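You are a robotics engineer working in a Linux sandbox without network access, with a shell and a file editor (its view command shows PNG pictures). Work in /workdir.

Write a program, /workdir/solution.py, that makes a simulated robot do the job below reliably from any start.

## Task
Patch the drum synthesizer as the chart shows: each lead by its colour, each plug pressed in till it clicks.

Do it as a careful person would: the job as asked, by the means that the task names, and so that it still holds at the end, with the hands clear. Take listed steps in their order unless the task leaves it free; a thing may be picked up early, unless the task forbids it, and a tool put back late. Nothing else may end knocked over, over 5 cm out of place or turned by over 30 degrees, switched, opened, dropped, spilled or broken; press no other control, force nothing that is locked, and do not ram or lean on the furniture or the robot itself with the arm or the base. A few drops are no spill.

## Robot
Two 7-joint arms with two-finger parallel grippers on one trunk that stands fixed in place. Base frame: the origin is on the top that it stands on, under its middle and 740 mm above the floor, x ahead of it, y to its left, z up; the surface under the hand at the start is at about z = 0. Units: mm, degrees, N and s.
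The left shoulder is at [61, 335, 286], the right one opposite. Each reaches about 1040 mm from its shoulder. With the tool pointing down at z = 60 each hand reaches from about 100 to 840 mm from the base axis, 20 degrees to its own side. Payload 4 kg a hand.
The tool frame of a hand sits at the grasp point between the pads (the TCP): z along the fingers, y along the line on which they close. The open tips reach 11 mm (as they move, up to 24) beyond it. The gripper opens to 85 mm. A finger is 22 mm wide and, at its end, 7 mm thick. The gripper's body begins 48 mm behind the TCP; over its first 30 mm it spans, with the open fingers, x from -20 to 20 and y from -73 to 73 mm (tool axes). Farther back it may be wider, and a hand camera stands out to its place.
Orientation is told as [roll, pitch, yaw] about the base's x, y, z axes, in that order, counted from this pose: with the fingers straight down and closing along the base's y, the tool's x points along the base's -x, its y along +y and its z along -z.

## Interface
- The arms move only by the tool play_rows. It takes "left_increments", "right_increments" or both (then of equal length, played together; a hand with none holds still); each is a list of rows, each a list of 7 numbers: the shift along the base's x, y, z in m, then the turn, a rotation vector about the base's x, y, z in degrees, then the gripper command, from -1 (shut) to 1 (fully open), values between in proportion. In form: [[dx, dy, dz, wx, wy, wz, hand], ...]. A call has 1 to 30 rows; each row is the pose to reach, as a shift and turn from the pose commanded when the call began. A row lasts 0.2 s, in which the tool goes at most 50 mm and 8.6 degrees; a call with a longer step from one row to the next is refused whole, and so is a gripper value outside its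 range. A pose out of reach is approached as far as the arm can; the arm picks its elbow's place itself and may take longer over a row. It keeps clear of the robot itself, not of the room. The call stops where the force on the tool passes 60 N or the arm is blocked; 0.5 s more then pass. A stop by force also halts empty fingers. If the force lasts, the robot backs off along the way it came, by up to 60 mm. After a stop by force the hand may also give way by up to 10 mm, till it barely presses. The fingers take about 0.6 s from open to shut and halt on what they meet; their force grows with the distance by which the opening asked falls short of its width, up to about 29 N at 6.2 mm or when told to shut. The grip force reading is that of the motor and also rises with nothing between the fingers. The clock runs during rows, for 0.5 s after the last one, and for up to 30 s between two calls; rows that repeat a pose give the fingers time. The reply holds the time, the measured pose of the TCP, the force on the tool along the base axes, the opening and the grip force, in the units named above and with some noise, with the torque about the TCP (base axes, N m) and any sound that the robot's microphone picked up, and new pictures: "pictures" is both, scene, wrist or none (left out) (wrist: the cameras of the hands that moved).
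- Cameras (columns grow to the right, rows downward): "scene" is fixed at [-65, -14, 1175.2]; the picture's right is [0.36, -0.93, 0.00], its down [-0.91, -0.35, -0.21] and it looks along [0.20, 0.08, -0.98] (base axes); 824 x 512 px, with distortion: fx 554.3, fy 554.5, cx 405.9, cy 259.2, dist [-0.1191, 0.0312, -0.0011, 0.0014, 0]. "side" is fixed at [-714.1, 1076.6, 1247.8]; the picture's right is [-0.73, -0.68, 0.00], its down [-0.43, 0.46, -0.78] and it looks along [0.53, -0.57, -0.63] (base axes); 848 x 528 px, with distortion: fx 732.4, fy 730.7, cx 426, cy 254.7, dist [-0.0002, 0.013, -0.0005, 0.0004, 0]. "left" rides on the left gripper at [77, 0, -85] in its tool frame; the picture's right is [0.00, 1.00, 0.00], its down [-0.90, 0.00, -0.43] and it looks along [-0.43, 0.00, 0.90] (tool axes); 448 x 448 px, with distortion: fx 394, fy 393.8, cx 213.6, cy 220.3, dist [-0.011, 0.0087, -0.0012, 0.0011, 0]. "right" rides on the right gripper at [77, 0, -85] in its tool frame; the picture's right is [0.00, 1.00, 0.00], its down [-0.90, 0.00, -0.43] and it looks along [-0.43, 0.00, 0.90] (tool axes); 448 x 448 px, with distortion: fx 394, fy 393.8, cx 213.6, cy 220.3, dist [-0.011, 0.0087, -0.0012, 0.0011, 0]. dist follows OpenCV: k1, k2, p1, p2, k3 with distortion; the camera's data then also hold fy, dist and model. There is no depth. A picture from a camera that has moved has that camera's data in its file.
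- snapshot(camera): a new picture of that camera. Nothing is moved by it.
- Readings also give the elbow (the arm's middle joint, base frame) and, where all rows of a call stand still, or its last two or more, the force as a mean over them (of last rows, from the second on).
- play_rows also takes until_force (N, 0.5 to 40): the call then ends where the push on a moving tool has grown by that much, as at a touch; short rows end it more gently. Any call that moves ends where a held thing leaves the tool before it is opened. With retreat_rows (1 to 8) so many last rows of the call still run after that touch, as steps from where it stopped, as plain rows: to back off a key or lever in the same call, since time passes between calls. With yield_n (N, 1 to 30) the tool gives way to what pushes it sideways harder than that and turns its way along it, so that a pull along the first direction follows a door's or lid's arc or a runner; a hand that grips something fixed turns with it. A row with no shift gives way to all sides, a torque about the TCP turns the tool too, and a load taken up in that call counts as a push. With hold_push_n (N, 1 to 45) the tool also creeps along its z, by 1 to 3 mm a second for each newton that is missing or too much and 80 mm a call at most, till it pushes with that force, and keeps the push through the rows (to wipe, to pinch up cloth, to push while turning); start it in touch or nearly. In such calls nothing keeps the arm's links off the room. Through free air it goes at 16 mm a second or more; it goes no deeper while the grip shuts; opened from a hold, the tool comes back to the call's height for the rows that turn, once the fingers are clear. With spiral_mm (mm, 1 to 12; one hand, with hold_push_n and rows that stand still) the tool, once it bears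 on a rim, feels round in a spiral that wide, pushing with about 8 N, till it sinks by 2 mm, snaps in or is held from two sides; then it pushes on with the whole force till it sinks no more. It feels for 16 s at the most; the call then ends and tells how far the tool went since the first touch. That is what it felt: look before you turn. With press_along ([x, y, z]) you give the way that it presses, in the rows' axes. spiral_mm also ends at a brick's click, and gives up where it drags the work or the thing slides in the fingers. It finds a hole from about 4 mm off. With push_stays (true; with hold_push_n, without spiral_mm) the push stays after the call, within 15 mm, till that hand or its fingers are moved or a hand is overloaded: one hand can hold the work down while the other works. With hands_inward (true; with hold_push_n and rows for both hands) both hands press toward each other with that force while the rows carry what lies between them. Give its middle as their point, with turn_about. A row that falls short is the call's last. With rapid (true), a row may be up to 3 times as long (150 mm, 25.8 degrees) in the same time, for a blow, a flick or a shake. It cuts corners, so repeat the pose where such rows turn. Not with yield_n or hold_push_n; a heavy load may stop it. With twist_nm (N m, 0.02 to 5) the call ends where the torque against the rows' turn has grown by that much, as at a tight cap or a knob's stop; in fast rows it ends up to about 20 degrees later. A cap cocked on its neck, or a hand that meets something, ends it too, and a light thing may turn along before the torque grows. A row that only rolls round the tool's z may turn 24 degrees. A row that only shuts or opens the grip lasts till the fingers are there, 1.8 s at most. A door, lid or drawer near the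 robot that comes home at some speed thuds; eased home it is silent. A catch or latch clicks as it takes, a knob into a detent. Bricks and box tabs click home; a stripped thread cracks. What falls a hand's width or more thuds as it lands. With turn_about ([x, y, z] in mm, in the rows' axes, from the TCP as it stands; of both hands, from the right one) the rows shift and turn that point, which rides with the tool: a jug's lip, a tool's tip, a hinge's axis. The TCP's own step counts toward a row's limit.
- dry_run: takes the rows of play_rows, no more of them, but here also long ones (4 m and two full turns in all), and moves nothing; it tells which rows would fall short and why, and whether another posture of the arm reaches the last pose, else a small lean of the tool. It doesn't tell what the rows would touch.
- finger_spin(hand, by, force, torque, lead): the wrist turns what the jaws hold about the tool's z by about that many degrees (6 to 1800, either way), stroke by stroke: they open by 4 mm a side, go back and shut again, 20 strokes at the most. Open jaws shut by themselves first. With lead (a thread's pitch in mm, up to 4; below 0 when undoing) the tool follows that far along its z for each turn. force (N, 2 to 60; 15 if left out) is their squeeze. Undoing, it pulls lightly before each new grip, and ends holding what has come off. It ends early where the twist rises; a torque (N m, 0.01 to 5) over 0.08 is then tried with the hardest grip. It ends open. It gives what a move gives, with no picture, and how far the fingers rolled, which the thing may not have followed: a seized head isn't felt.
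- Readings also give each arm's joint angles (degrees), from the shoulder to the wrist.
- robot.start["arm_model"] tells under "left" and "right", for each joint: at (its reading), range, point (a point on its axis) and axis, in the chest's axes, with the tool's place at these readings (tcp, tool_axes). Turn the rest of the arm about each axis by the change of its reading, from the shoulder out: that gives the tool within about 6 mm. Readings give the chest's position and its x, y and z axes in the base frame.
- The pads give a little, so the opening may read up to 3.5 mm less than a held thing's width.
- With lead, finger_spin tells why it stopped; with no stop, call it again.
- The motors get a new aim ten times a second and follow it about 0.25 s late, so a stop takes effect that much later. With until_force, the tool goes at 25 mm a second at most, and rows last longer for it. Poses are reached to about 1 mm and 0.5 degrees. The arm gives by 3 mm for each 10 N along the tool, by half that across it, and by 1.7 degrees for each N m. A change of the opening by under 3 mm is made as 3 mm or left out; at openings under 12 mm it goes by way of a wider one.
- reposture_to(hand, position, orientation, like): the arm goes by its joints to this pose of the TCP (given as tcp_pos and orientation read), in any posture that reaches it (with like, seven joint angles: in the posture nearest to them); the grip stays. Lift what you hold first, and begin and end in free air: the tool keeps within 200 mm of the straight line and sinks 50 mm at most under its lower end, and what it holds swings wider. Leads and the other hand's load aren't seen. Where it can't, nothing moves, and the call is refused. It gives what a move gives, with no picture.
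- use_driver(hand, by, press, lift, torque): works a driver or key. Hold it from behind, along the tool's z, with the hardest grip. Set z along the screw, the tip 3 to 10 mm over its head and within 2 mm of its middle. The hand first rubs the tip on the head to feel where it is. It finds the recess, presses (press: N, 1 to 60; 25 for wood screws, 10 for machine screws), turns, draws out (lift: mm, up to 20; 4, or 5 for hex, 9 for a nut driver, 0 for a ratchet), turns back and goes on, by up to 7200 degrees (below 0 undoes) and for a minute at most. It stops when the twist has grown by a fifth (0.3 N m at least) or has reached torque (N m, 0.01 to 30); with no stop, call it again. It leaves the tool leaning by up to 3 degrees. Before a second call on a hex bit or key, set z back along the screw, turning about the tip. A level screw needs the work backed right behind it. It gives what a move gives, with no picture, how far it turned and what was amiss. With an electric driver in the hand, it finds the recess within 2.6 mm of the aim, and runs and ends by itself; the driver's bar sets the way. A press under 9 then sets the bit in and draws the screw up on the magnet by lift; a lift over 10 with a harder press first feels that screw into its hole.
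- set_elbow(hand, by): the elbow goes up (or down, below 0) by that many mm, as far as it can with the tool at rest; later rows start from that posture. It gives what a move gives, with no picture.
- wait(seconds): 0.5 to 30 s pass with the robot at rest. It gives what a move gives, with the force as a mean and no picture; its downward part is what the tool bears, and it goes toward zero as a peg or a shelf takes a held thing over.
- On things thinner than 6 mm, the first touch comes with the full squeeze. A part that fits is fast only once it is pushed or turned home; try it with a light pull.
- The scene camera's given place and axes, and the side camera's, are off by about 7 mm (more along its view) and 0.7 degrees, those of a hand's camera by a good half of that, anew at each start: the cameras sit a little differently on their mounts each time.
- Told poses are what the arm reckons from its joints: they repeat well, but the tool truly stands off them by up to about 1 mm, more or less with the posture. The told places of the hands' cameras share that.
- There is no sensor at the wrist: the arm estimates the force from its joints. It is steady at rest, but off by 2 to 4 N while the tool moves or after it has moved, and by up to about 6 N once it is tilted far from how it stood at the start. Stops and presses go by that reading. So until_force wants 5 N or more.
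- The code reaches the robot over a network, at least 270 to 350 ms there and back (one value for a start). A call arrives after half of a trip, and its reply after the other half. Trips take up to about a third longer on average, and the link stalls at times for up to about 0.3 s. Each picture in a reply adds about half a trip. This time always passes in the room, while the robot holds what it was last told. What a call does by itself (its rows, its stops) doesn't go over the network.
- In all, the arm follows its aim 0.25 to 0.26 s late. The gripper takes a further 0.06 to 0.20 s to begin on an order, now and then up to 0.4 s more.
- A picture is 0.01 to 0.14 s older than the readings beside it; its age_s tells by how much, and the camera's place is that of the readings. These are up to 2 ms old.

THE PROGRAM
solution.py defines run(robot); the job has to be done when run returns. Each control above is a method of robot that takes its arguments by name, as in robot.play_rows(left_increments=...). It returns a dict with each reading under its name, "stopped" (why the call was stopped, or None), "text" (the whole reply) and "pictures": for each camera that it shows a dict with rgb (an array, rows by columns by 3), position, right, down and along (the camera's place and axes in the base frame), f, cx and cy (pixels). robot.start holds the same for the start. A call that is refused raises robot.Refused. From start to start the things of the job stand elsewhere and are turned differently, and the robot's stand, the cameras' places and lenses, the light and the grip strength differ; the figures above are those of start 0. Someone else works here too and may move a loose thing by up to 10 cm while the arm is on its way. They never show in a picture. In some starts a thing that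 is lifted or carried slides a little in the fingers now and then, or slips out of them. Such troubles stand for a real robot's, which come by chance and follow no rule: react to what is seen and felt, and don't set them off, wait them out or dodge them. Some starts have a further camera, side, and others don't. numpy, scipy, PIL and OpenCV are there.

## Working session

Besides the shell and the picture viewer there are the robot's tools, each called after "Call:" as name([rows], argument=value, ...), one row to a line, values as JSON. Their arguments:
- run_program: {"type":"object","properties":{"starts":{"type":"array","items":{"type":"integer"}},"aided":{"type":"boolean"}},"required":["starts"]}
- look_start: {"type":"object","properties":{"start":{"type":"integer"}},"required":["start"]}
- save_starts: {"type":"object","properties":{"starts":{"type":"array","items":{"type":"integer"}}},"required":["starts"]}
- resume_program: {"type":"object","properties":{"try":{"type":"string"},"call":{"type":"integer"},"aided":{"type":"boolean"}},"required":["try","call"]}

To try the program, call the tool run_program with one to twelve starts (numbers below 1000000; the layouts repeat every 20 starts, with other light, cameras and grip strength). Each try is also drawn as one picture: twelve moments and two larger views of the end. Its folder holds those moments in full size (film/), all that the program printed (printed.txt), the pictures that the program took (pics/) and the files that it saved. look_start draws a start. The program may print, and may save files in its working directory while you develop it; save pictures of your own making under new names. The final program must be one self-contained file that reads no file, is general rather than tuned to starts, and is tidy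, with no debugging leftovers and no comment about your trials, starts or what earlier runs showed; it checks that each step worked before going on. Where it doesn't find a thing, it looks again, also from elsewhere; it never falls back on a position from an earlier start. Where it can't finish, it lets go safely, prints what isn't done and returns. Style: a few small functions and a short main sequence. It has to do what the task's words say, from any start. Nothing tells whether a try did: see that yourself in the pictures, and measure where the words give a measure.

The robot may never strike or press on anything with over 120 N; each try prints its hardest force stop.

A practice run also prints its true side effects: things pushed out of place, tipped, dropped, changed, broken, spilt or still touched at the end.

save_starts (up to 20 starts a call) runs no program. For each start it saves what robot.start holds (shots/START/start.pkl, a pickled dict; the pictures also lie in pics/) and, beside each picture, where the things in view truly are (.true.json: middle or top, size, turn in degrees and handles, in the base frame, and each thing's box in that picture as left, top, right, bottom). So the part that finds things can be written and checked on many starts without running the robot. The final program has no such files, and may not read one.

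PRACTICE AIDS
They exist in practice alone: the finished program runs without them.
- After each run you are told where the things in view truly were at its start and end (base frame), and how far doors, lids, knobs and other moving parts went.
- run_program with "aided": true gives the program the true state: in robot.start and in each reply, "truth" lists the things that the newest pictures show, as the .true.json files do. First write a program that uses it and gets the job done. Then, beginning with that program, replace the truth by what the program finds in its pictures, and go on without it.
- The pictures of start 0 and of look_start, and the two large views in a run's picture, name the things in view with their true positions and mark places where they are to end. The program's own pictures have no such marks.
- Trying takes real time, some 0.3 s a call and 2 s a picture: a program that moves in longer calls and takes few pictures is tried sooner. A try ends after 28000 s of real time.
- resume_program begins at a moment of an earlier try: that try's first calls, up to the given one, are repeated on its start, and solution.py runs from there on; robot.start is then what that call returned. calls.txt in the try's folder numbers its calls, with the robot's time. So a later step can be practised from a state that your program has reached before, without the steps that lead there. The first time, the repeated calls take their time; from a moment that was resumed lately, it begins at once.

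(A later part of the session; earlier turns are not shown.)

View /workdir/w/m0.png

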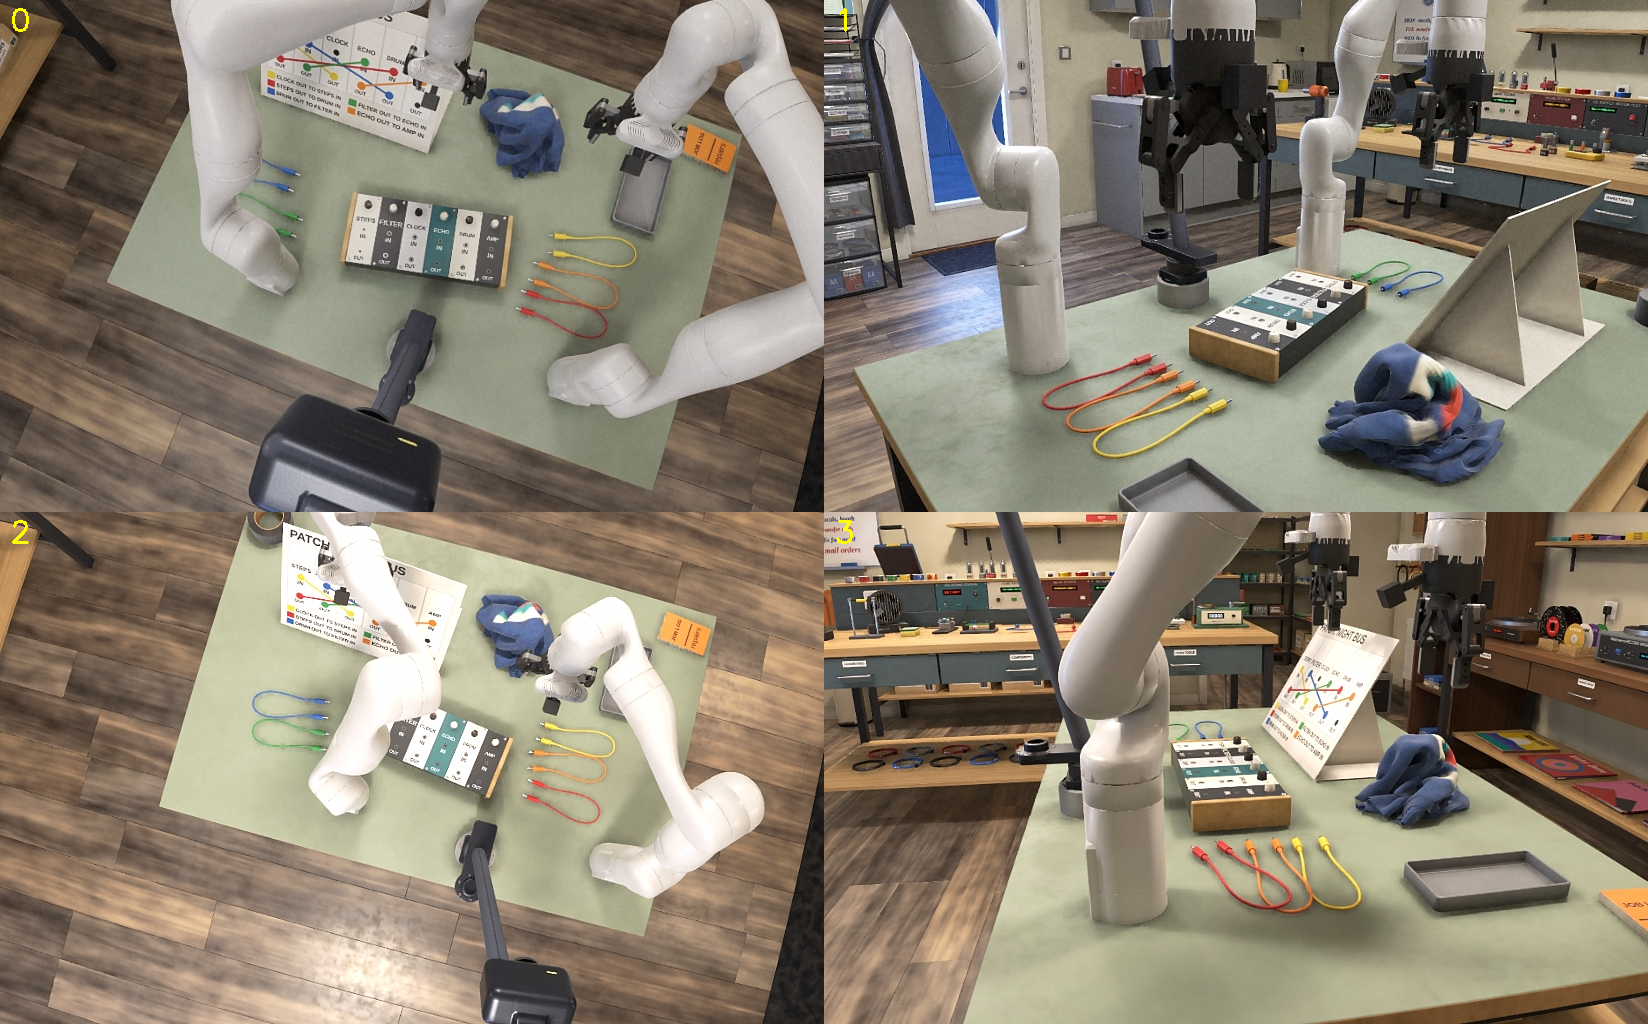

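View /workdir/w/m1.png

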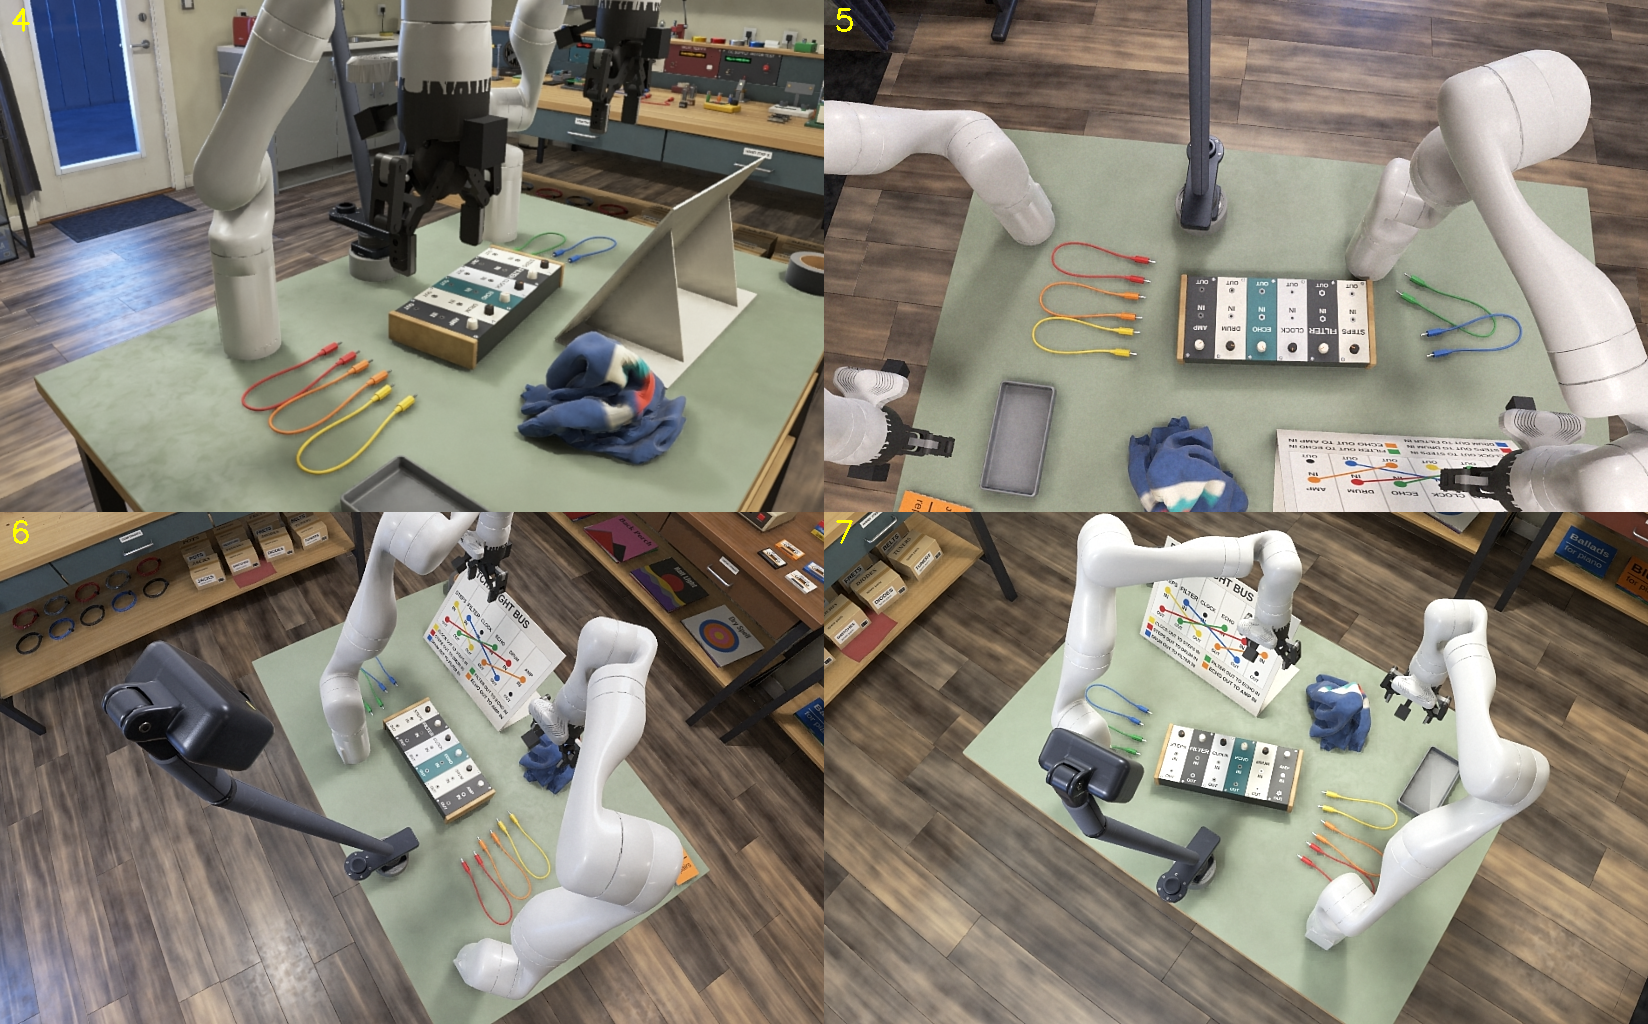

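View /workdir/w/m2.png

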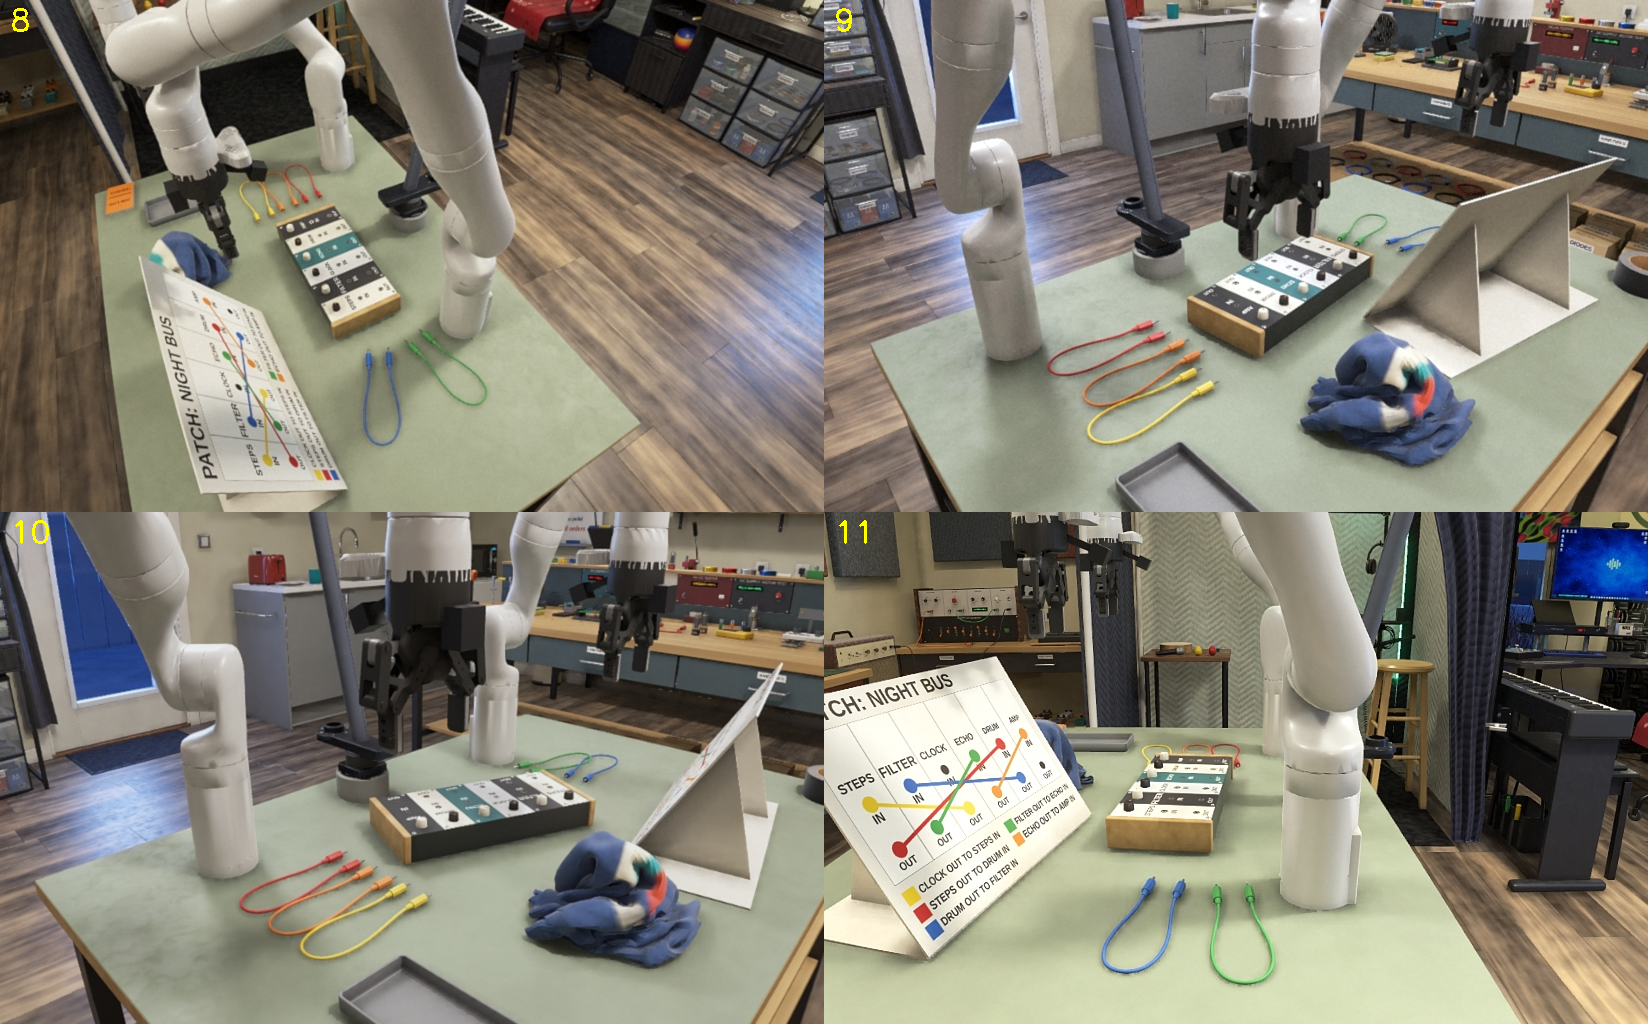

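View /workdir/w/m3.png

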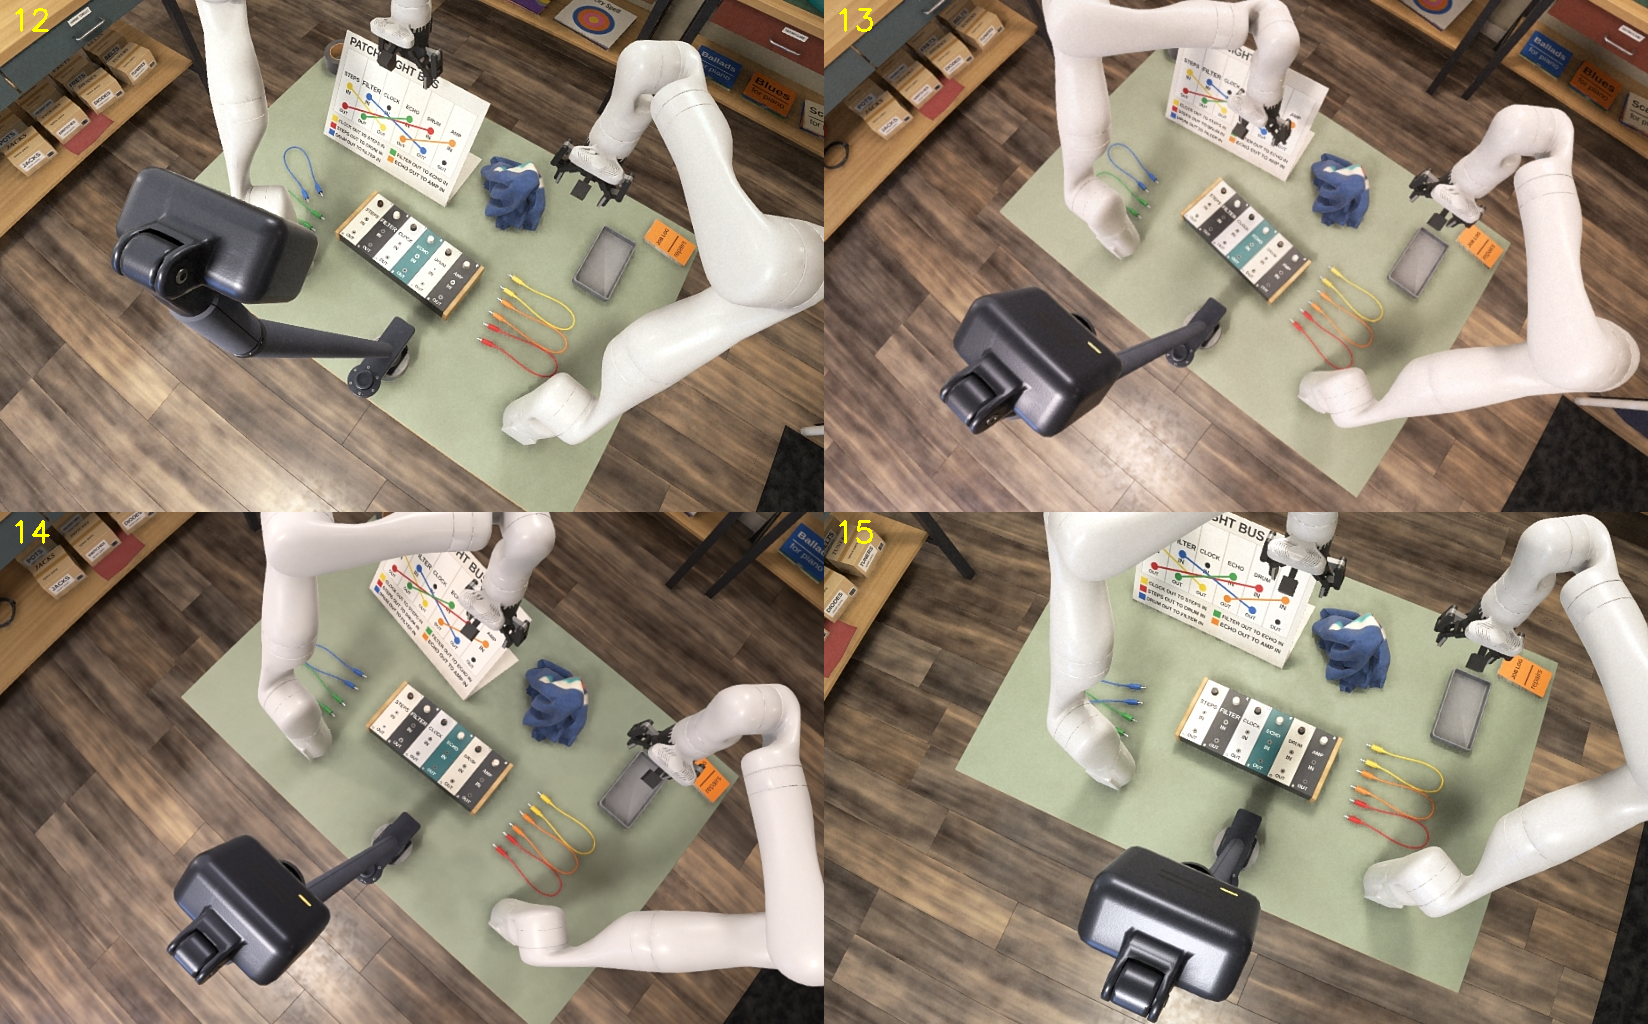

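View /workdir/w/m4.png

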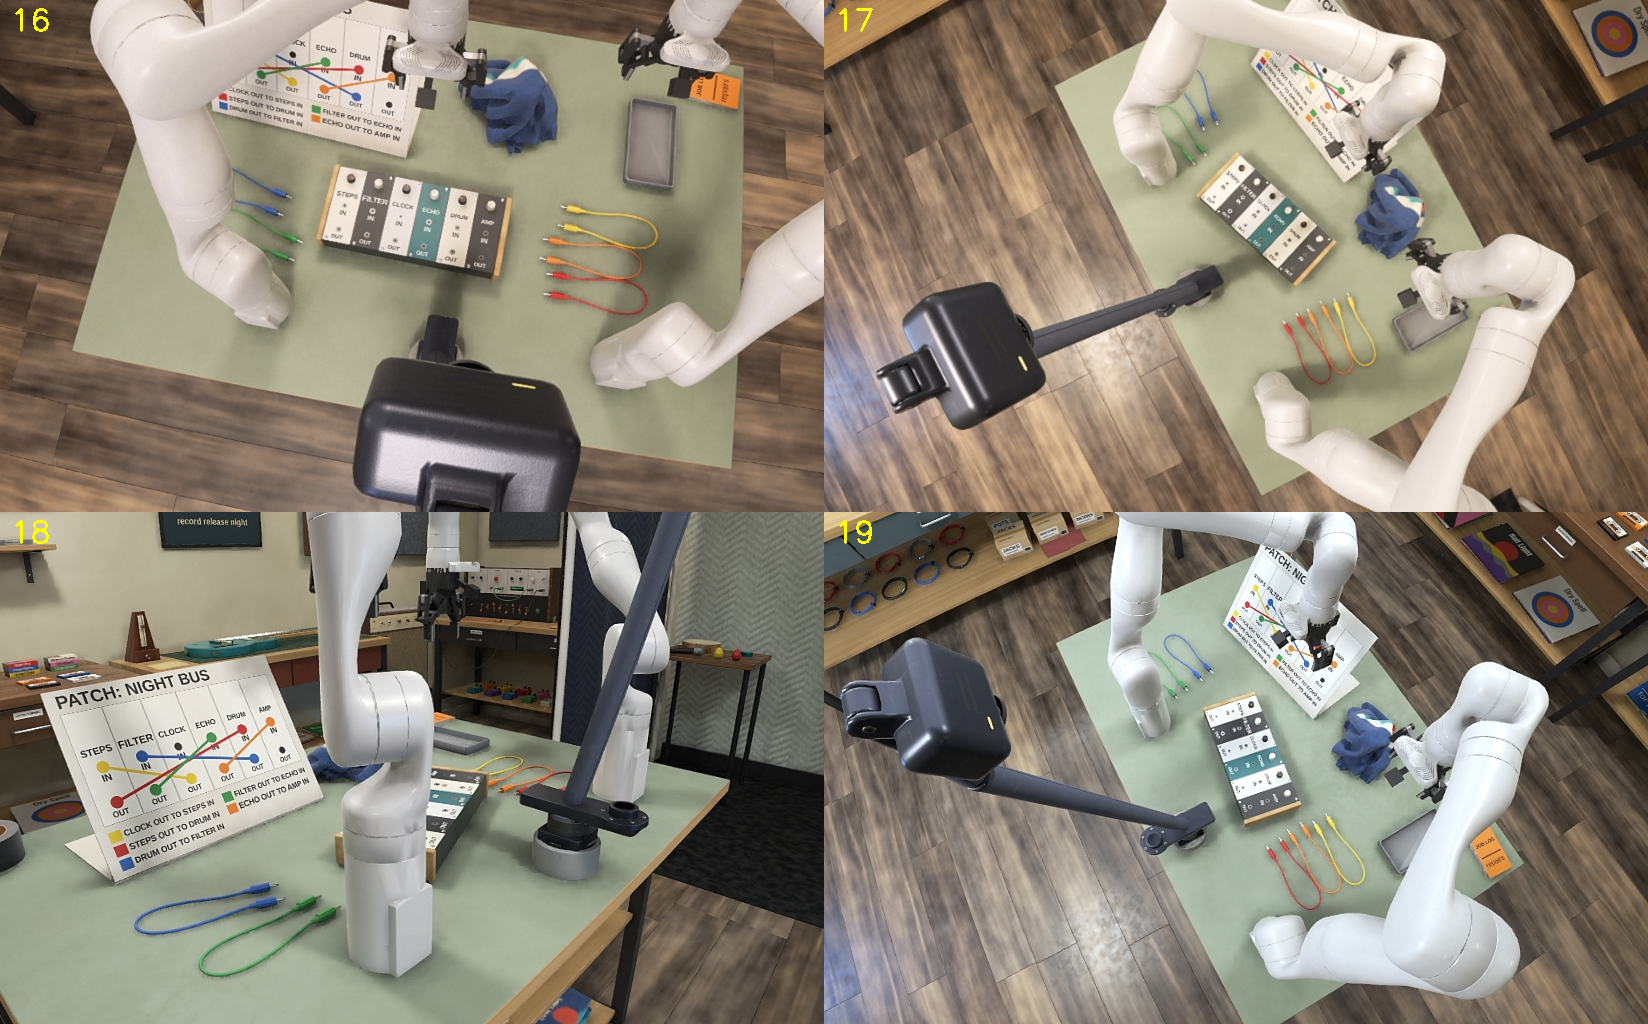

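```bash
cd /workdir; python3 -c "
import json,glob
for i in range(20):
    th={}
    for f in glob.glob(f'shots/{i}/pics/*.true.json'):
        for t in json.load(open(f))['things']:
            th[(t['name'],tuple(t['centre']))]=t
    print(i, end=' ')
    for k in sorted(th):
        t=th[k]
        if 'lead' in k[0]: continue
        print(k[0].split()[0][:3] if 'plug' in k[0] else k[0],[int(x) for x in k[1][:2]],int(t.get('yaw',0)), t['size'] if 'plug' not in k[0] and 'chart' not in k[0] else '', '' if k[1][2] in (6,133) else 'z%s'%k[1][2],end='; ')
    print()
"
```

```text
0 blu [240, 393] -177  ; blu [280, 393] -172  ; gre [145, 345] -177  ; gre [185, 346] -172  ; ora [232, -207] 10  ; ora [272, -205] 4  ; patch chart [528, 327] -91  ; red [164, -200] 10  ; red [204, -199] 4  ; yel [308, -228] 21  ; yel [347, -219] 16  ; 
1 blu [227, 343] -176  ; blu [267, 345] -171  ; gre [146, 349] -173  ; gre [185, 353] -168  ; ora [235, -207] 8  ; ora [275, -207] 2  ; patch chart [510, 294] -89  ; red [167, -206] 8  ; red [207, -206] 2  ; yel [303, -207] 9  ; yel [343, -207] 2  ; 
2 blu [221, 456] -169  ; blu [261, 462] -164  ; gre [145, 438] -172  ; gre [184, 442] -167  ; ora [237, -100] 27  ; ora [276, -93] 12  ; patch chart [506, 399] -95  ; red [162, -105] 2  ; red [202, -109] -4  ; yel [309, -104] 3  ; yel [349, -104] 2  ; 
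3 blu [244, 377] 179  ; blu [284, 374] -176  ; gre [144, 369] 171  ; gre [183, 361] 176  ; ora [235, -207] 19  ; ora [275, -207] 2  ; patch chart [506, 274] -89  ; red [160, -214] 41  ; red [197, -200] 23  ; yel [304, -209] 3  ; yel [344, -212] -2  ; 
4 Traceback (most recent call last):
  File "<string>", line 12, in <module>
    print(k[0].split()[0][:3] if 'plug' in k[0] else k[0],[int(x) for x in k[1][:2]],int(t.get('yaw',0)), t['size'] if 'plug' not in k[0] and 'chart' not in k[0] else '', '' if k[1][2] in (6,133) else 'z%s'%k[1][2],end='; ')
                                                                                                          ~^^^^^^^^
KeyError: 'size'
```

Call:
look_start(start=5)

```text
t: 0.0
left_tcp_pos: [469.5, 429.2, 314.1]
left_orientation: [0.0, 0.0, 0.0]
left_contact_force: [0.0, 0.0, 0.0]
left_moment: [0.0, 0.0, 0.0]
left_grip_width: 85.2
left_gripper_force: 0.1
left_joint angles: [13.2, 17.3, 36.9, 87.6, -10.5, 78.7, -155.4]
left_elbow: [187.1, 306.9, 687.0]
right_tcp_pos: [498.8, -335.1, 244.4]
right_orientation: [0.0, 0.0, 0.0]
right_contact_force: [0.0, 0.0, 0.0]
right_moment: [0.0, 0.0, 0.0]
right_grip_width: 85.2
right_gripper_force: 0.1
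right_joint angles: [-40.9, 36.6, -67.3, 91.0, 34.6, 75.9, 148.9]
right_elbow: [240.0, -497.8, 627.2]
chest position: [-0.0, -0.1, 285.9]
chest axes: [[1.0, 0.0, 0.0], [0.0, 1.0, 0.0], [0.0, 0.0, 1.0]]
pictures: runs/002_start5/pics/000_scene.png, runs/002_start5/pics/000_right.png, runs/002_start5/pics/000_left.png, runs/002_start5/pics/000_side.png
```

```bash
cd /workdir; python3 -c "
import json,glob
names=set()
for i in range(20):
    th={}
    for f in glob.glob(f'shots/{i}/pics/*.true.json'):
        for t in json.load(open(f))['things']:
            th[(t['name'],tuple(t['centre']))]=t
    print(i, end=' ')
    for k in sorted(th):
        t=th[k]
        if 'lead' in k[0]: continue
        if 'plug' not in k[0] and 'chart' not in k[0]:
            print(t);continue
        print(k[0].split()[0][:1] if 'plug' in k[0] else 'CH',*[int(x) for x in k[1][:2]],int(t.get('yaw',0)),  '' if k[1][2] in (6,133) else 'z%s'%k[1][2],end=';')
    print()
"
```

```text
0 b 240 393 -177 ;b 280 393 -172 ;g 145 345 -177 ;g 185 346 -172 ;o 232 -207 10 ;o 272 -205 4 ;CH 528 327 -91 ;r 164 -200 10 ;r 204 -199 4 ;y 308 -228 21 ;y 347 -219 16 ;
1 b 227 343 -176 ;b 267 345 -171 ;g 146 349 -173 ;g 185 353 -168 ;o 235 -207 8 ;o 275 -207 2 ;CH 510 294 -89 ;r 167 -206 8 ;r 207 -206 2 ;y 303 -207 9 ;y 343 -207 2 ;
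2 b 221 456 -169 ;b 261 462 -164 ;g 145 438 -172 ;g 184 442 -167 ;o 237 -100 27 ;o 276 -93 12 ;CH 506 399 -95 ;r 162 -105 2 ;r 202 -109 -4 ;y 309 -104 3 ;y 349 -104 2 ;
3 b 244 377 179 ;b 284 374 -176 ;g 144 369 171 ;g 183 361 176 ;o 235 -207 19 ;o 275 -207 2 ;CH 506 274 -89 ;r 160 -214 41 ;r 197 -200 23 ;y 304 -209 3 ;y 344 -212 -2 ;
4 {'name': 'blue band t-shirt', 'centre': [555.0, -119.0, 35.0], 'corners': [[492.0, -221.0, 7.0], [640.0, -158.0, 10.0], [623.0, -11.0, 4.0], [455.0, -91.0, 6.0]], 'top_z': 128.0, 'own_corners': [[560.0, -39.0, 2.0], [578.0, -114.0, 1.0], [457.0, -136.0, 1.0], [628.0, -59.0, 3.0]], 'lies_open': 0.17, 'neck': [502.0, -211.0, 2.0], 'box': [18, 92, 210, 271]}
b 224 323 176 ;b 264 319 -179 ;{'name': 'grey brush tray', 'centre': [515.0, -415.0, 11.0], 'size': [100.0, 190.0, 22.0], 'yaw': -90.0, 'tilt': 0, 'foot_top_z': [0.0, 22.0]}
o 235 -257 7 ;o 275 -257 2 ;CH 503 221 -91 ;r 164 -255 12 ;r 204 -253 5 ;y 305 -279 14 ;y 344 -275 8 ;
5 b 195 455 -178 ;b 233 466 -153 ;g 95 422 158 ;g 132 405 159 ;o 185 -106 8 ;o 225 -106 2 ;CH 484 394 -87 ;r 112 -99 4 ;r 152 -102 -2 ;y 253 -106 9 ;y 293 -106 2 ;
6 b 231 479 -170 ;b 271 484 -165 ;g 158 431 -176 ;g 198 432 -172 ;o 233 -88 9 ;o 273 -87 4 ;CH 547 388 -88 ;r 163 -115 7 ;r 202 -116 1 ;y 307 -70 10 ;y 347 -69 4 ;
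7 b 233 360 -172 ;b 273 364 -167 ;g 158 314 -162 ;g 196 325 -157 ;o 235 -206 8 ;o 275 -206 2 ;CH 537 308 -95 ;r 167 -206 8 ;r 207 -206 2 ;y 310 -180 26 ;y 347 -168 20 ;
8 b 237 336 157 ;b 273 319 162 ;g 145 331 -166 ;g 184 339 -161 ;o 235 -207 8 ;o 275 -207 2 ;CH 516 314 -88 ;r 166 -208 8 ;r 206 -208 2 ;y 304 -200 8 ;y 344 -200 2 ;
9 {'name': 'blue band t-shirt', 'centre': [555.0, -19.0, 35.0], 'corners': [[492.0, -121.0, 7.0], [640.0, -57.0, 10.0], [623.0, 90.0, 4.0], [455.0, 9.0, 6.0]], 'top_z': 128.0, 'own_corners': [[560.0, 62.0, 2.0], [578.0, -14.0, 1.0], [457.0, -35.0, 1.0], [628.0, 42.0, 3.0]], 'lies_open': 0.17, 'neck': [502.0, -111.0, 2.0], 'box': [-21, 87, 46, 252]}
b 236 440 171 ;b 275 433 177 ;g 153 373 -162 ;g 192 384 -157 ;o 239 -135 8 ;o 278 -135 2 ;r 160 -141 2 ;r 200 -145 -4 ;y 309 -167 7 ;y 349 -168 1 ;
10 b 240 349 -169 ;b 279 355 -159 ;g 143 326 164 ;g 181 313 167 ;o 235 -207 8 ;o 275 -207 2 ;CH 548 276 -80 ;r 167 -206 8 ;r 207 -206 2 ;y 303 -207 9 ;y 343 -207 2 ;
11 b 233 336 175 ;b 272 331 180 ;g 145 345 -172 ;g 185 348 -167 ;o 235 -207 5 ;o 275 -207 2 ;CH 539 273 -100 ;r 164 -214 16 ;r 203 -210 8 ;y 310 -203 19 ;y 349 -195 13 ;
12 b 230 440 154 ;b 265 421 159 ;g 163 373 -178 ;g 202 373 -173 ;o 235 -157 4 ;o 275 -157 2 ;CH 515 321 -91 ;r 164 -167 25 ;r 204 -161 11 ;y 304 -147 5 ;y 344 -148 0 ;
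13 b 218 393 174 ;b 257 388 179 ;g 141 358 -178 ;g 181 358 -173 ;o 234 -202 5 ;o 274 -204 -1 ;CH 556 295 -84 ;r 162 -191 1 ;r 202 -196 -5 ;y 309 -188 5 ;y 349 -190 -1 ;
14 b 232 364 -168 ;b 271 371 -162 ;g 141 358 -178 ;g 181 358 -173 ;{'name': 'grey brush tray', 'centre': [515.0, -365.0, 11.0], 'size': [100.0, 190.0, 22.0], 'yaw': -90.0, 'tilt': 0, 'foot_top_z': [0.0, 22.0]}
o 234 -204 9 ;o 274 -203 3 ;r 167 -206 8 ;r 207 -206 2 ;y 303 -207 8 ;y 343 -207 2 ;
15 b 220 361 -161 ;b 258 373 -158 ;g 141 360 177 ;g 181 356 178 ;{'name': 'grey brush tray', 'centre': [515.0, -365.0, 11.0], 'size': [100.0, 190.0, 22.0], 'yaw': -90.0, 'tilt': 0, 'foot_top_z': [0.0, 22.0]}
o 235 -207 8 ;o 275 -207 2 ;r 165 -216 9 ;r 205 -216 3 ;y 303 -207 9 ;y 343 -207 2 ;
16 b 240 363 170 ;b 279 354 175 ;g 153 320 170 ;g 192 312 175 ;{'name': 'grey brush tray', 'centre': [515.0, -365.0, 11.0], 'size': [100.0, 190.0, 22.0], 'yaw': -90.0, 'tilt': 0, 'foot_top_z': [0.0, 22.0]}
o 234 -190 7 ;o 274 -191 1 ;r 167 -206 8 ;r 207 -206 2 ;y 306 -217 5 ;y 346 -219 0 ;
17 b 217 393 177 ;b 256 389 -178 ;g 144 317 -167 ;g 183 325 -162 ;o 235 -206 7 ;o 275 -206 2 ;CH 545 289 -81 ;r 165 -204 11 ;r 205 -203 4 ;y 307 -215 -2 ;y 347 -220 -5 ;
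18 b 243 371 159 ;b 280 355 164 ;g 164 335 -178 ;g 203 334 -173 ;{'name': 'grey brush tray', 'centre': [515.0, -365.0, 11.0], 'size': [100.0, 190.0, 22.0], 'yaw': -90.0, 'tilt': 0, 'foot_top_z': [0.0, 22.0]}
o 231 -189 0 ;o 271 -194 -4 ;r 161 -200 7 ;r 201 -201 0 ;y 303 -206 8 ;y 343 -206 2 ;
19 b 237 405 -165 ;b 276 414 -160 ;g 146 386 -163 ;g 184 396 -158 ;o 233 -144 11 ;o 272 -143 5 ;CH 522 340 -80 ;r 163 -153 11 ;r 203 -151 5 ;y 303 -156 7 ;y 343 -156 2 ;
```

View /workdir/runs/002_start5/pics/000_scene.png

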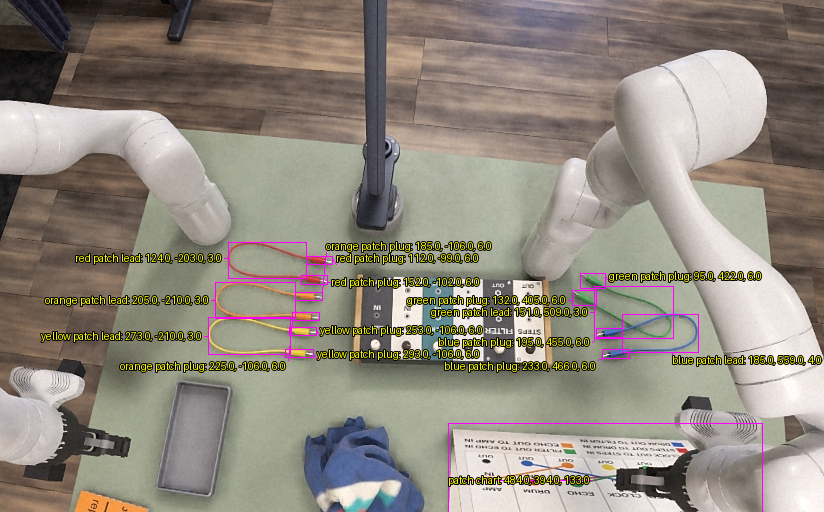

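```bash
cd /workdir; python3 -c "
import pickle,cv2,numpy as np
def g(i,x0,y0,w,h):
    s=pickle.load(open(f'shots/{i}/start.pkl','rb'))
    im=s['pictures']['scene']['rgb'][y0:y0+h,x0:x0+w,::-1]
    im=(255*(im/255.)**0.6).astype(np.uint8)
    return cv2.resize(im,(int(w*600/h),600),interpolation=cv2.INTER_CUBIC)
cv2.imwrite('w/a.png',np.hstack([g(4,310,0,240,290),g(3,540,0,150,200),g(10,330,0,190,250)]))
"
mkdir -p dev
cat > dev/base.py <<'EOF'
import numpy as np, cv2, pickle
from scipy.spatial.transform import Rotation as Rot
R0 = np.diag([-1.0, 1.0, -1.0])
def unit(v):
    v = np.asarray(v, float); return v / np.linalg.norm(v)
def ori_to_R(o): return Rot.from_euler('xyz', o, degrees=True).as_matrix() @ R0
def R_to_ori(R): return Rot.from_matrix(R @ R0).as_euler('xyz', degrees=True)
def tool(z, x):
    z = unit(z); x = unit(np.asarray(x, float) - z * np.dot(x, z))
    return np.column_stack([x, np.cross(z, x), z])
class Rig:
    def __init__(s, robot):
        s.r = robot; s.last = robot.start; s.grip = {h: robot.start[h + '_grip_width'] / 42.5 - 1 for h in ('left', 'right')}
        s.n = 0
    def pose(s, h): return np.array(s.last[h + '_tcp_pos']), ori_to_R(s.last[h + '_orientation'])
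    def move(s, h, p=None, R=None, w=None, step=40, turn=7.5, hold=1, **kw):
        p0, Ra = s.pose(h)
        p = p0 if p is None else np.asarray(p, float); R = Ra if R is None else R
        if w is not None: s.grip[h] = w / 42.5 - 1
        g = float(np.clip(s.grip[h], -1, 1))
        rv = Rot.from_matrix(R @ Ra.T).as_rotvec(degrees=True)
        n = int(max(1, np.ceil(np.linalg.norm(p - p0) / step), np.ceil(np.linalg.norm(rv) / turn)))
        if n + hold > 30:
            s.move(h, (p + p0) / 2, Rot.from_rotvec(rv / 2, degrees=True).as_matrix() @ Ra, step=step, turn=turn, hold=0)
            return s.move(h, p, R, step=step, turn=turn, hold=hold, **kw)
        rows = [[*((p - p0) * f / 1000), *(rv * f), g] for f in list(np.arange(1, n + 1) / n) + [1] * hold]
        kw.setdefault('pictures', 'none')
        s.last = s.r.play_rows(**{h + '_increments': [[float(x) for x in r] for r in rows]}, **kw)
        q, Rq = s.pose(h)
        print('move', h, np.round(p, 1), 'err', np.round(q - p, 1), 'ang %.1f' % np.degrees(Rot.from_matrix(Rq @ R.T).magnitude()), 'F', s.last[h + '_contact_force'], 'w', s.last[h + '_grip_width'], s.last['stopped'], 'q', np.round(s.last[h + '_joint angles']).astype(int), 't', s.last['t'])
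        return s.last
    def snap(s, cam, name=None):
        rep = s.r.snapshot(camera=cam); pic = rep['pictures'][cam]
        s.n += 1
        name = name or '%03d_%s' % (s.n, cam)
        pickle.dump((pic, {k: v for k, v in s.last.items() if k != 'pictures'}), open(name + '.pkl', 'wb'))
        cv2.imwrite('my_' + name + '.png', pic['rgb'][:, :, ::-1])
        return pic
EOF
cat > dev/e1.py <<'EOF'
def run(robot):
    g = Rig(robot)
    D = tool([0,0,-1],[-1,0,0])
    g.move('left', [440,105,380])
    g.move('left', [380,400,380])
    print(g.last['text'])
    c,sn=np.cos(np.radians(25.5)),np.sin(np.radians(25.5))
    V = tool([-sn,0,-c],[-1,0,0])
    g.move('right', [260,-100,330], V)
    g.move('right', [200,60,330], V); g.snap('right','top')
    g.move('right', [200,60,180], V); g.snap('right','mid')
    g.move('right', [200,0,130], V); g.snap('right','low1')
    g.move('right', [200,120,130], V); g.snap('right','low2')
    g.move('right', [300,60,180], D); g.snap('right','obl')
    g.move('right', [300,-200,180], D); g.snap('right','plugs')
    g.move('right', [320,-220,60], D, w=30); g.snap('right','plugs2')
    g.move('right', [320,-220,60], D, w=12,hold=4); g.snap('right','plugs3')
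    g.move('right', [320,-220,60], D, w=0,hold=4); g.snap('right','plugs4')
    g.move('right', [320,-220,300], D)
    print(g.last['text'])
    print(robot.dry_run(right_increments=[[-0.15,0,-0.27,0,0,0,1]]))
    r=robot.snapshot(camera='scene'); print(r.keys(), r['text'])
EOF
cat dev/base.py dev/e1.py > solution.py
```

```text
(no output)
```

View /workdir/w/a.png

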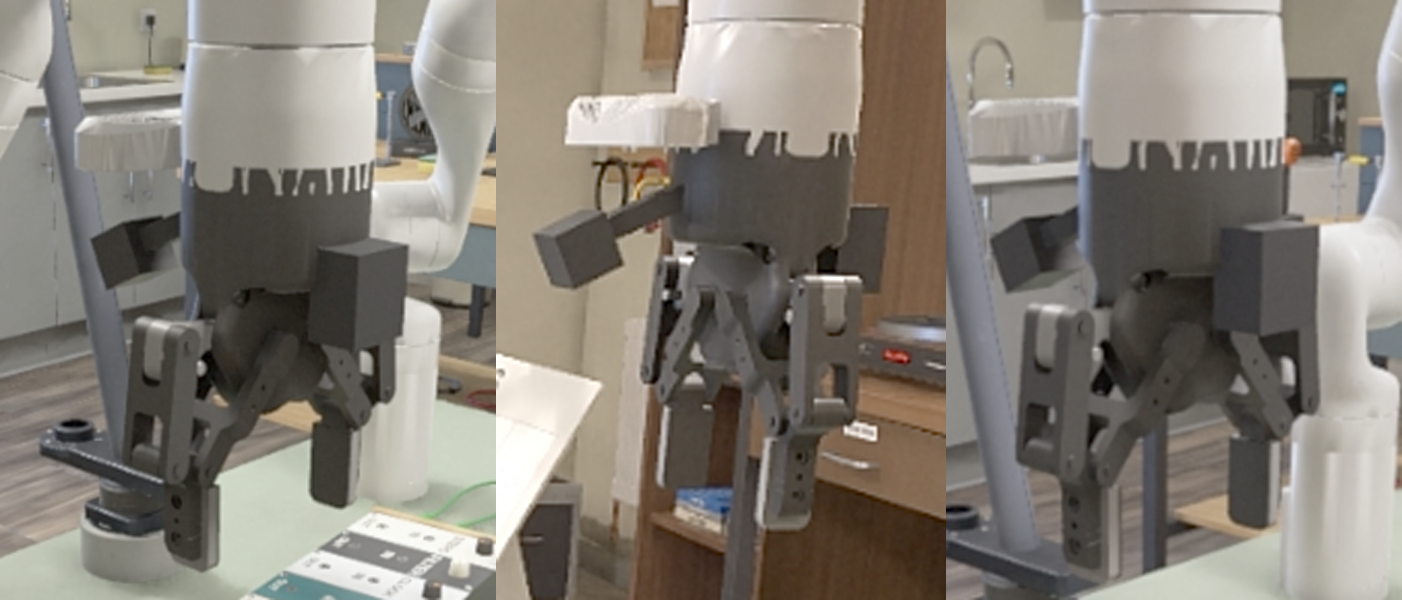

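Call:
run_program(starts=[0])

```text
start 0: the program ran to its end; ended at 31 s after 24 calls; force stops 0; side effects: none; picture: runs/003_start0/film.png
truly, at the start (base frame, mm): yellow patch lead middle [351.0, -323.0, 3.0]; yellow patch plug middle [308.0, -228.0, 6.0], turned 21.0 degrees; yellow patch plug middle [347.0, -219.0, 6.0], turned 16.0 degrees; red patch lead middle [186.0, -303.0, 3.0]; red patch plug middle [164.0, -200.0, 6.0], turned 10.0 degrees; red patch plug middle [204.0, -199.0, 6.0], turned 4.0 degrees; blue patch lead middle [259.0, 496.0, 3.0]; blue patch plug middle [280.0, 393.0, 6.0], turned -172.0 degrees; blue patch plug middle [240.0, 393.0, 6.0], turned -177.0 degrees; green patch lead middle [163.0, 448.0, 3.0]; green patch plug middle [185.0, 346.0, 6.0], turned -172.0 degrees; green patch plug middle [145.0, 345.0, 6.0], turned -177.0 degrees; orange patch lead middle [256.0, -309.0, 3.0]; orange patch plug middle [232.0, -207.0, 6.0], turned 10.0 degrees; orange patch plug middle [272.0, -205.0, 6.0], turned 4.0 degrees; patch chart middle [528.0, 327.0, 133.0], turned -91.0 degrees
truly, at the end (base frame, mm): yellow patch lead middle [351.0, -323.0, 3.0]; yellow patch plug middle [308.0, -228.0, 6.0], turned 21.0 degrees; yellow patch plug middle [347.0, -219.0, 6.0], turned 16.0 degrees; red patch lead middle [186.0, -303.0, 3.0]; red patch plug middle [164.0, -200.0, 6.0], turned 10.0 degrees; red patch plug middle [204.0, -199.0, 6.0], turned 4.0 degrees; blue patch lead middle [259.0, 496.0, 3.0]; blue patch plug middle [280.0, 393.0, 6.0], turned -172.0 degrees; blue patch plug middle [240.0, 393.0, 6.0], turned -177.0 degrees; green patch lead middle [163.0, 448.0, 3.0]; green patch plug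 middle [185.0, 346.0, 6.0], turned -172.0 degrees; green patch plug middle [145.0, 345.0, 6.0], turned -177.0 degrees; orange patch lead middle [256.0, -309.0, 3.0]; orange patch plug middle [232.0, -207.0, 6.0], turned 10.0 degrees; orange patch plug middle [272.0, -205.0, 6.0], turned 4.0 degrees; patch chart middle [528.0, 327.0, 133.0], turned -91.0 degrees
00.  60. 180.] err [0.4 0.3 0.1] ang 0.4 F [0.0, 1.7, 0.4] w 85.1 None q [ 22  45 -58  92  14  68 102] t 11.4
move right [200.   0. 130.] err [ 0.  -1.2 -0.4] ang 0.4 F [0.2, 1.3, 0.5] w 85.1 None q [ 15  45 -57 106  16  58 104] t 13.2
move right [200. 120. 130.] err [-0.4  1.  -0.1] ang 0.4 F [-1.6, 0.2, -1.1] w 85.1 None q [ 31  54 -53  85  17  66  99] t 15.4
move right [300.  60. 180.] err [ 0.2 -0.4  0.9] ang 0.3 F [-1.4, 3.9, -0.4] w 85.1 None q [ 28  36 -48  94  29  63  96] t 17.7
move right [ 300. -200.  180.] err [ 0.  -0.2 -0.7] ang 0.4 F [-0.1, 2.6, -1.5] w 85.1 None q [-25  14 -62 126  17  48 133] t 20.5
move right [ 320. -220.   60.] err [-0.1  0.3  0.5] ang 0.2 F [1.5, 1.7, 0.5] w 30.3 None q [ -5  31 -38 134  44  27 111] t 22.7
move right [ 320. -220.   60.] err [-0.1  0.2 -0.6] ang 0.2 F [0.3, 1.2, 0.0] w 12.6 None q [ -6  31 -38 135  44  27 111] t 24.9
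move right [ 320. -220.   60.] err [ 0.5 -0.7  0.3] ang 0.3 F [0.4, 1.7, 0.4] w 0.0 None q [ -6  31 -38 134  44  27 112] t 27.1
move right [ 320. -220.  300.] err [-0.1  1.  -0.1] ang 0.2 F [-0.8, 3.2, -0.9] w 0.0 None q [-45  -2 -64 109  -2  72 161] t 29.8
t: 29.8
left_tcp_pos: [380.4, 400.3, 379.1]
left_orientation: [0.0, 0.0, -0.1]
left_contact_force: [0.1, -2.8, 1.0]
left_moment: [0.39, 0.02, -0.12]
left_grip_width: 85.1
left_gripper_force: 0.0
left_joint angles: [-79.5, 15.0, -84.2, 89.7, 14.9, 88.8, 175.3]
left_elbow: [67.9, 433.0, 694.1]
right_tcp_pos: [319.9, -219.0, 299.9]
right_orientation: [0.0, 0.0, -0.2]
right_contact_force: [-0.8, 3.2, -0.9]
right_moment: [-0.53, -0.24, 0.0]
right_grip_width: 0.0
right_gripper_force: 21.7
right_joint angles: [-45.2, -2.2, -64.4, 108.8, -2.0, 72.1, 161.2]
right_elbow: [37.9, -320.9, 706.0]
right joints allow a turn about the tool's z of: [360.0, -10.0]
chest position: [0.2, -0.0, 286.0]
chest axes: [[1.0, 0.0, 0.0], [0.0, 1.0, 0.0], [0.0, 0.0, 1.0]]
{'stopped': None, 'text': 'right hand would fall short: row 1 (row 1: joint 4 at its end (1 is at the shoulder); short by 95.0 mm and 0.0 degrees; no clear posture reaches the last pose from here; it does with the tool turned by [-11.0, 11.0, 0.0] degrees about the base axes)', 'right hand would fall short': 'row 1 (row 1: joint 4 at its end (1 is at the shoulder); short by 95.0 mm and 0.0 degrees; no clear posture reaches the last pose from here; it does with the tool turned by [-11.0, 11.0, 0.0] degrees about the base axes)', 'pictures': {}}
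dict_keys(['stopped', 'text', 'taken', 'pictures']) taken
```

```bash
cd /workdir; ls runs/003_start0 runs/003_start0/pics | head -60; head -20 runs/003_start0/printed.txt; cat > dev/mont.py <<'EOF'
import sys,cv2,numpy as np
def mont(files,out,cols=3,size=None):
    ims=[cv2.imread(f) if isinstance(f,str) else f for f in files]
    if size: ims=[cv2.resize(i,(int(i.shape[1]*size/i.shape[0]),size),interpolation=cv2.INTER_CUBIC if size>i.shape[0] else cv2.INTER_AREA) for i in ims]
    h=max(i.shape[0] for i in ims); w=max(i.shape[1] for i in ims)
    rows=(len(ims)+cols-1)//cols
    o=np.zeros((rows*h,cols*w,3),np.uint8)
    for k,i in enumerate(ims):
        i=i.copy()
        if isinstance(files[k],str): cv2.putText(i,files[k].split('/')[-1][:-4],(4,14),0,0.5,(255,0,255),1)
        o[k//cols*h:k//cols*h+i.shape[0],k%cols*w:k%cols*w+i.shape[1]]=i
    cv2.imwrite(out,o)
if __name__=='__main__':
    mont(sys.argv[3:],'/workdir/w/a.png',int(sys.argv[1]),int(sys.argv[2]))
EOF
cd runs/003_start0; python3 ../../dev/mont.py 3 500 my_top.png my_mid.png my_low1.png my_low2.png my_obl.png my_plugs.png my_plugs2.png my_plugs3.png my_plugs4.png
```

```text
runs/003_start0:
calls.txt
film
film.png
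low1.pkl
low2.pkl
mid.pkl
my_low1.png
my_low2.png
my_mid.png
my_obl.png
my_plugs.png
my_plugs2.png
my_plugs3.png
my_plugs4.png
my_top.png
obl.pkl
pics
plugs.pkl
plugs2.pkl
plugs3.pkl
plugs4.pkl
printed.txt
solution.py
top.pkl

runs/003_start0/pics:
000_left.json
000_left.png
000_right.json
000_right.png
000_scene.json
000_scene.png
000_side.json
000_side.png
006_right.json
006_right.png
009_right.json
009_right.png
011_right.json
011_right.png
013_right.json
013_right.png
016_right.json
016_right.png
018_right.json
018_right.png
021_right.json
021_right.png
023_right.json
023_right.png
025_right.json
025_right.png
029_scene.json
029_scene.png
move left [440. 105. 380.] err [-0.2 -0.1  0.7] ang 0.1 F [-1.5, -0.1, 0.5] w 85.1 None q [ 11  20 -29  71  10  91 141] t 1.5
move left [380. 400. 380.] err [ 0.4  0.8 -0.7] ang 0.1 F [0.0, -2.7, 0.9] w 85.1 None q [-80  15 -84  90  15  89 175] t 5.2
t: 5.2
left_tcp_pos: [380.4, 400.8, 379.3]
left_orientation: [-0.1, -0.1, -0.1]
left_contact_force: [0.0, -2.7, 0.9]
left_moment: [0.44, -0.01, -0.14]
left_grip_width: 85.1
left_gripper_force: 0.1
left_joint angles: [-79.9, 15.0, -84.4, 89.8, 14.8, 88.7, 175.4]
left_elbow: [67.0, 433.0, 693.9]
right_tcp_pos: [409.0, -209.8, 351.7]
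right_orientation: [0.0, 0.0, -0.2]
right_contact_force: [-0.4, 0.4, -0.3]
right_moment: [-0.05, -0.08, -0.02]
right_grip_width: 85.1
right_gripper_force: 0.0
right_joint angles: [-33.5, 20.6, -73.2, 88.2, 19.7, 85.9, 139.7]
right_elbow: [173.1, -417.0, 682.0]
left joints allow a turn about the tool's z of: [40.0, -360.0]
```

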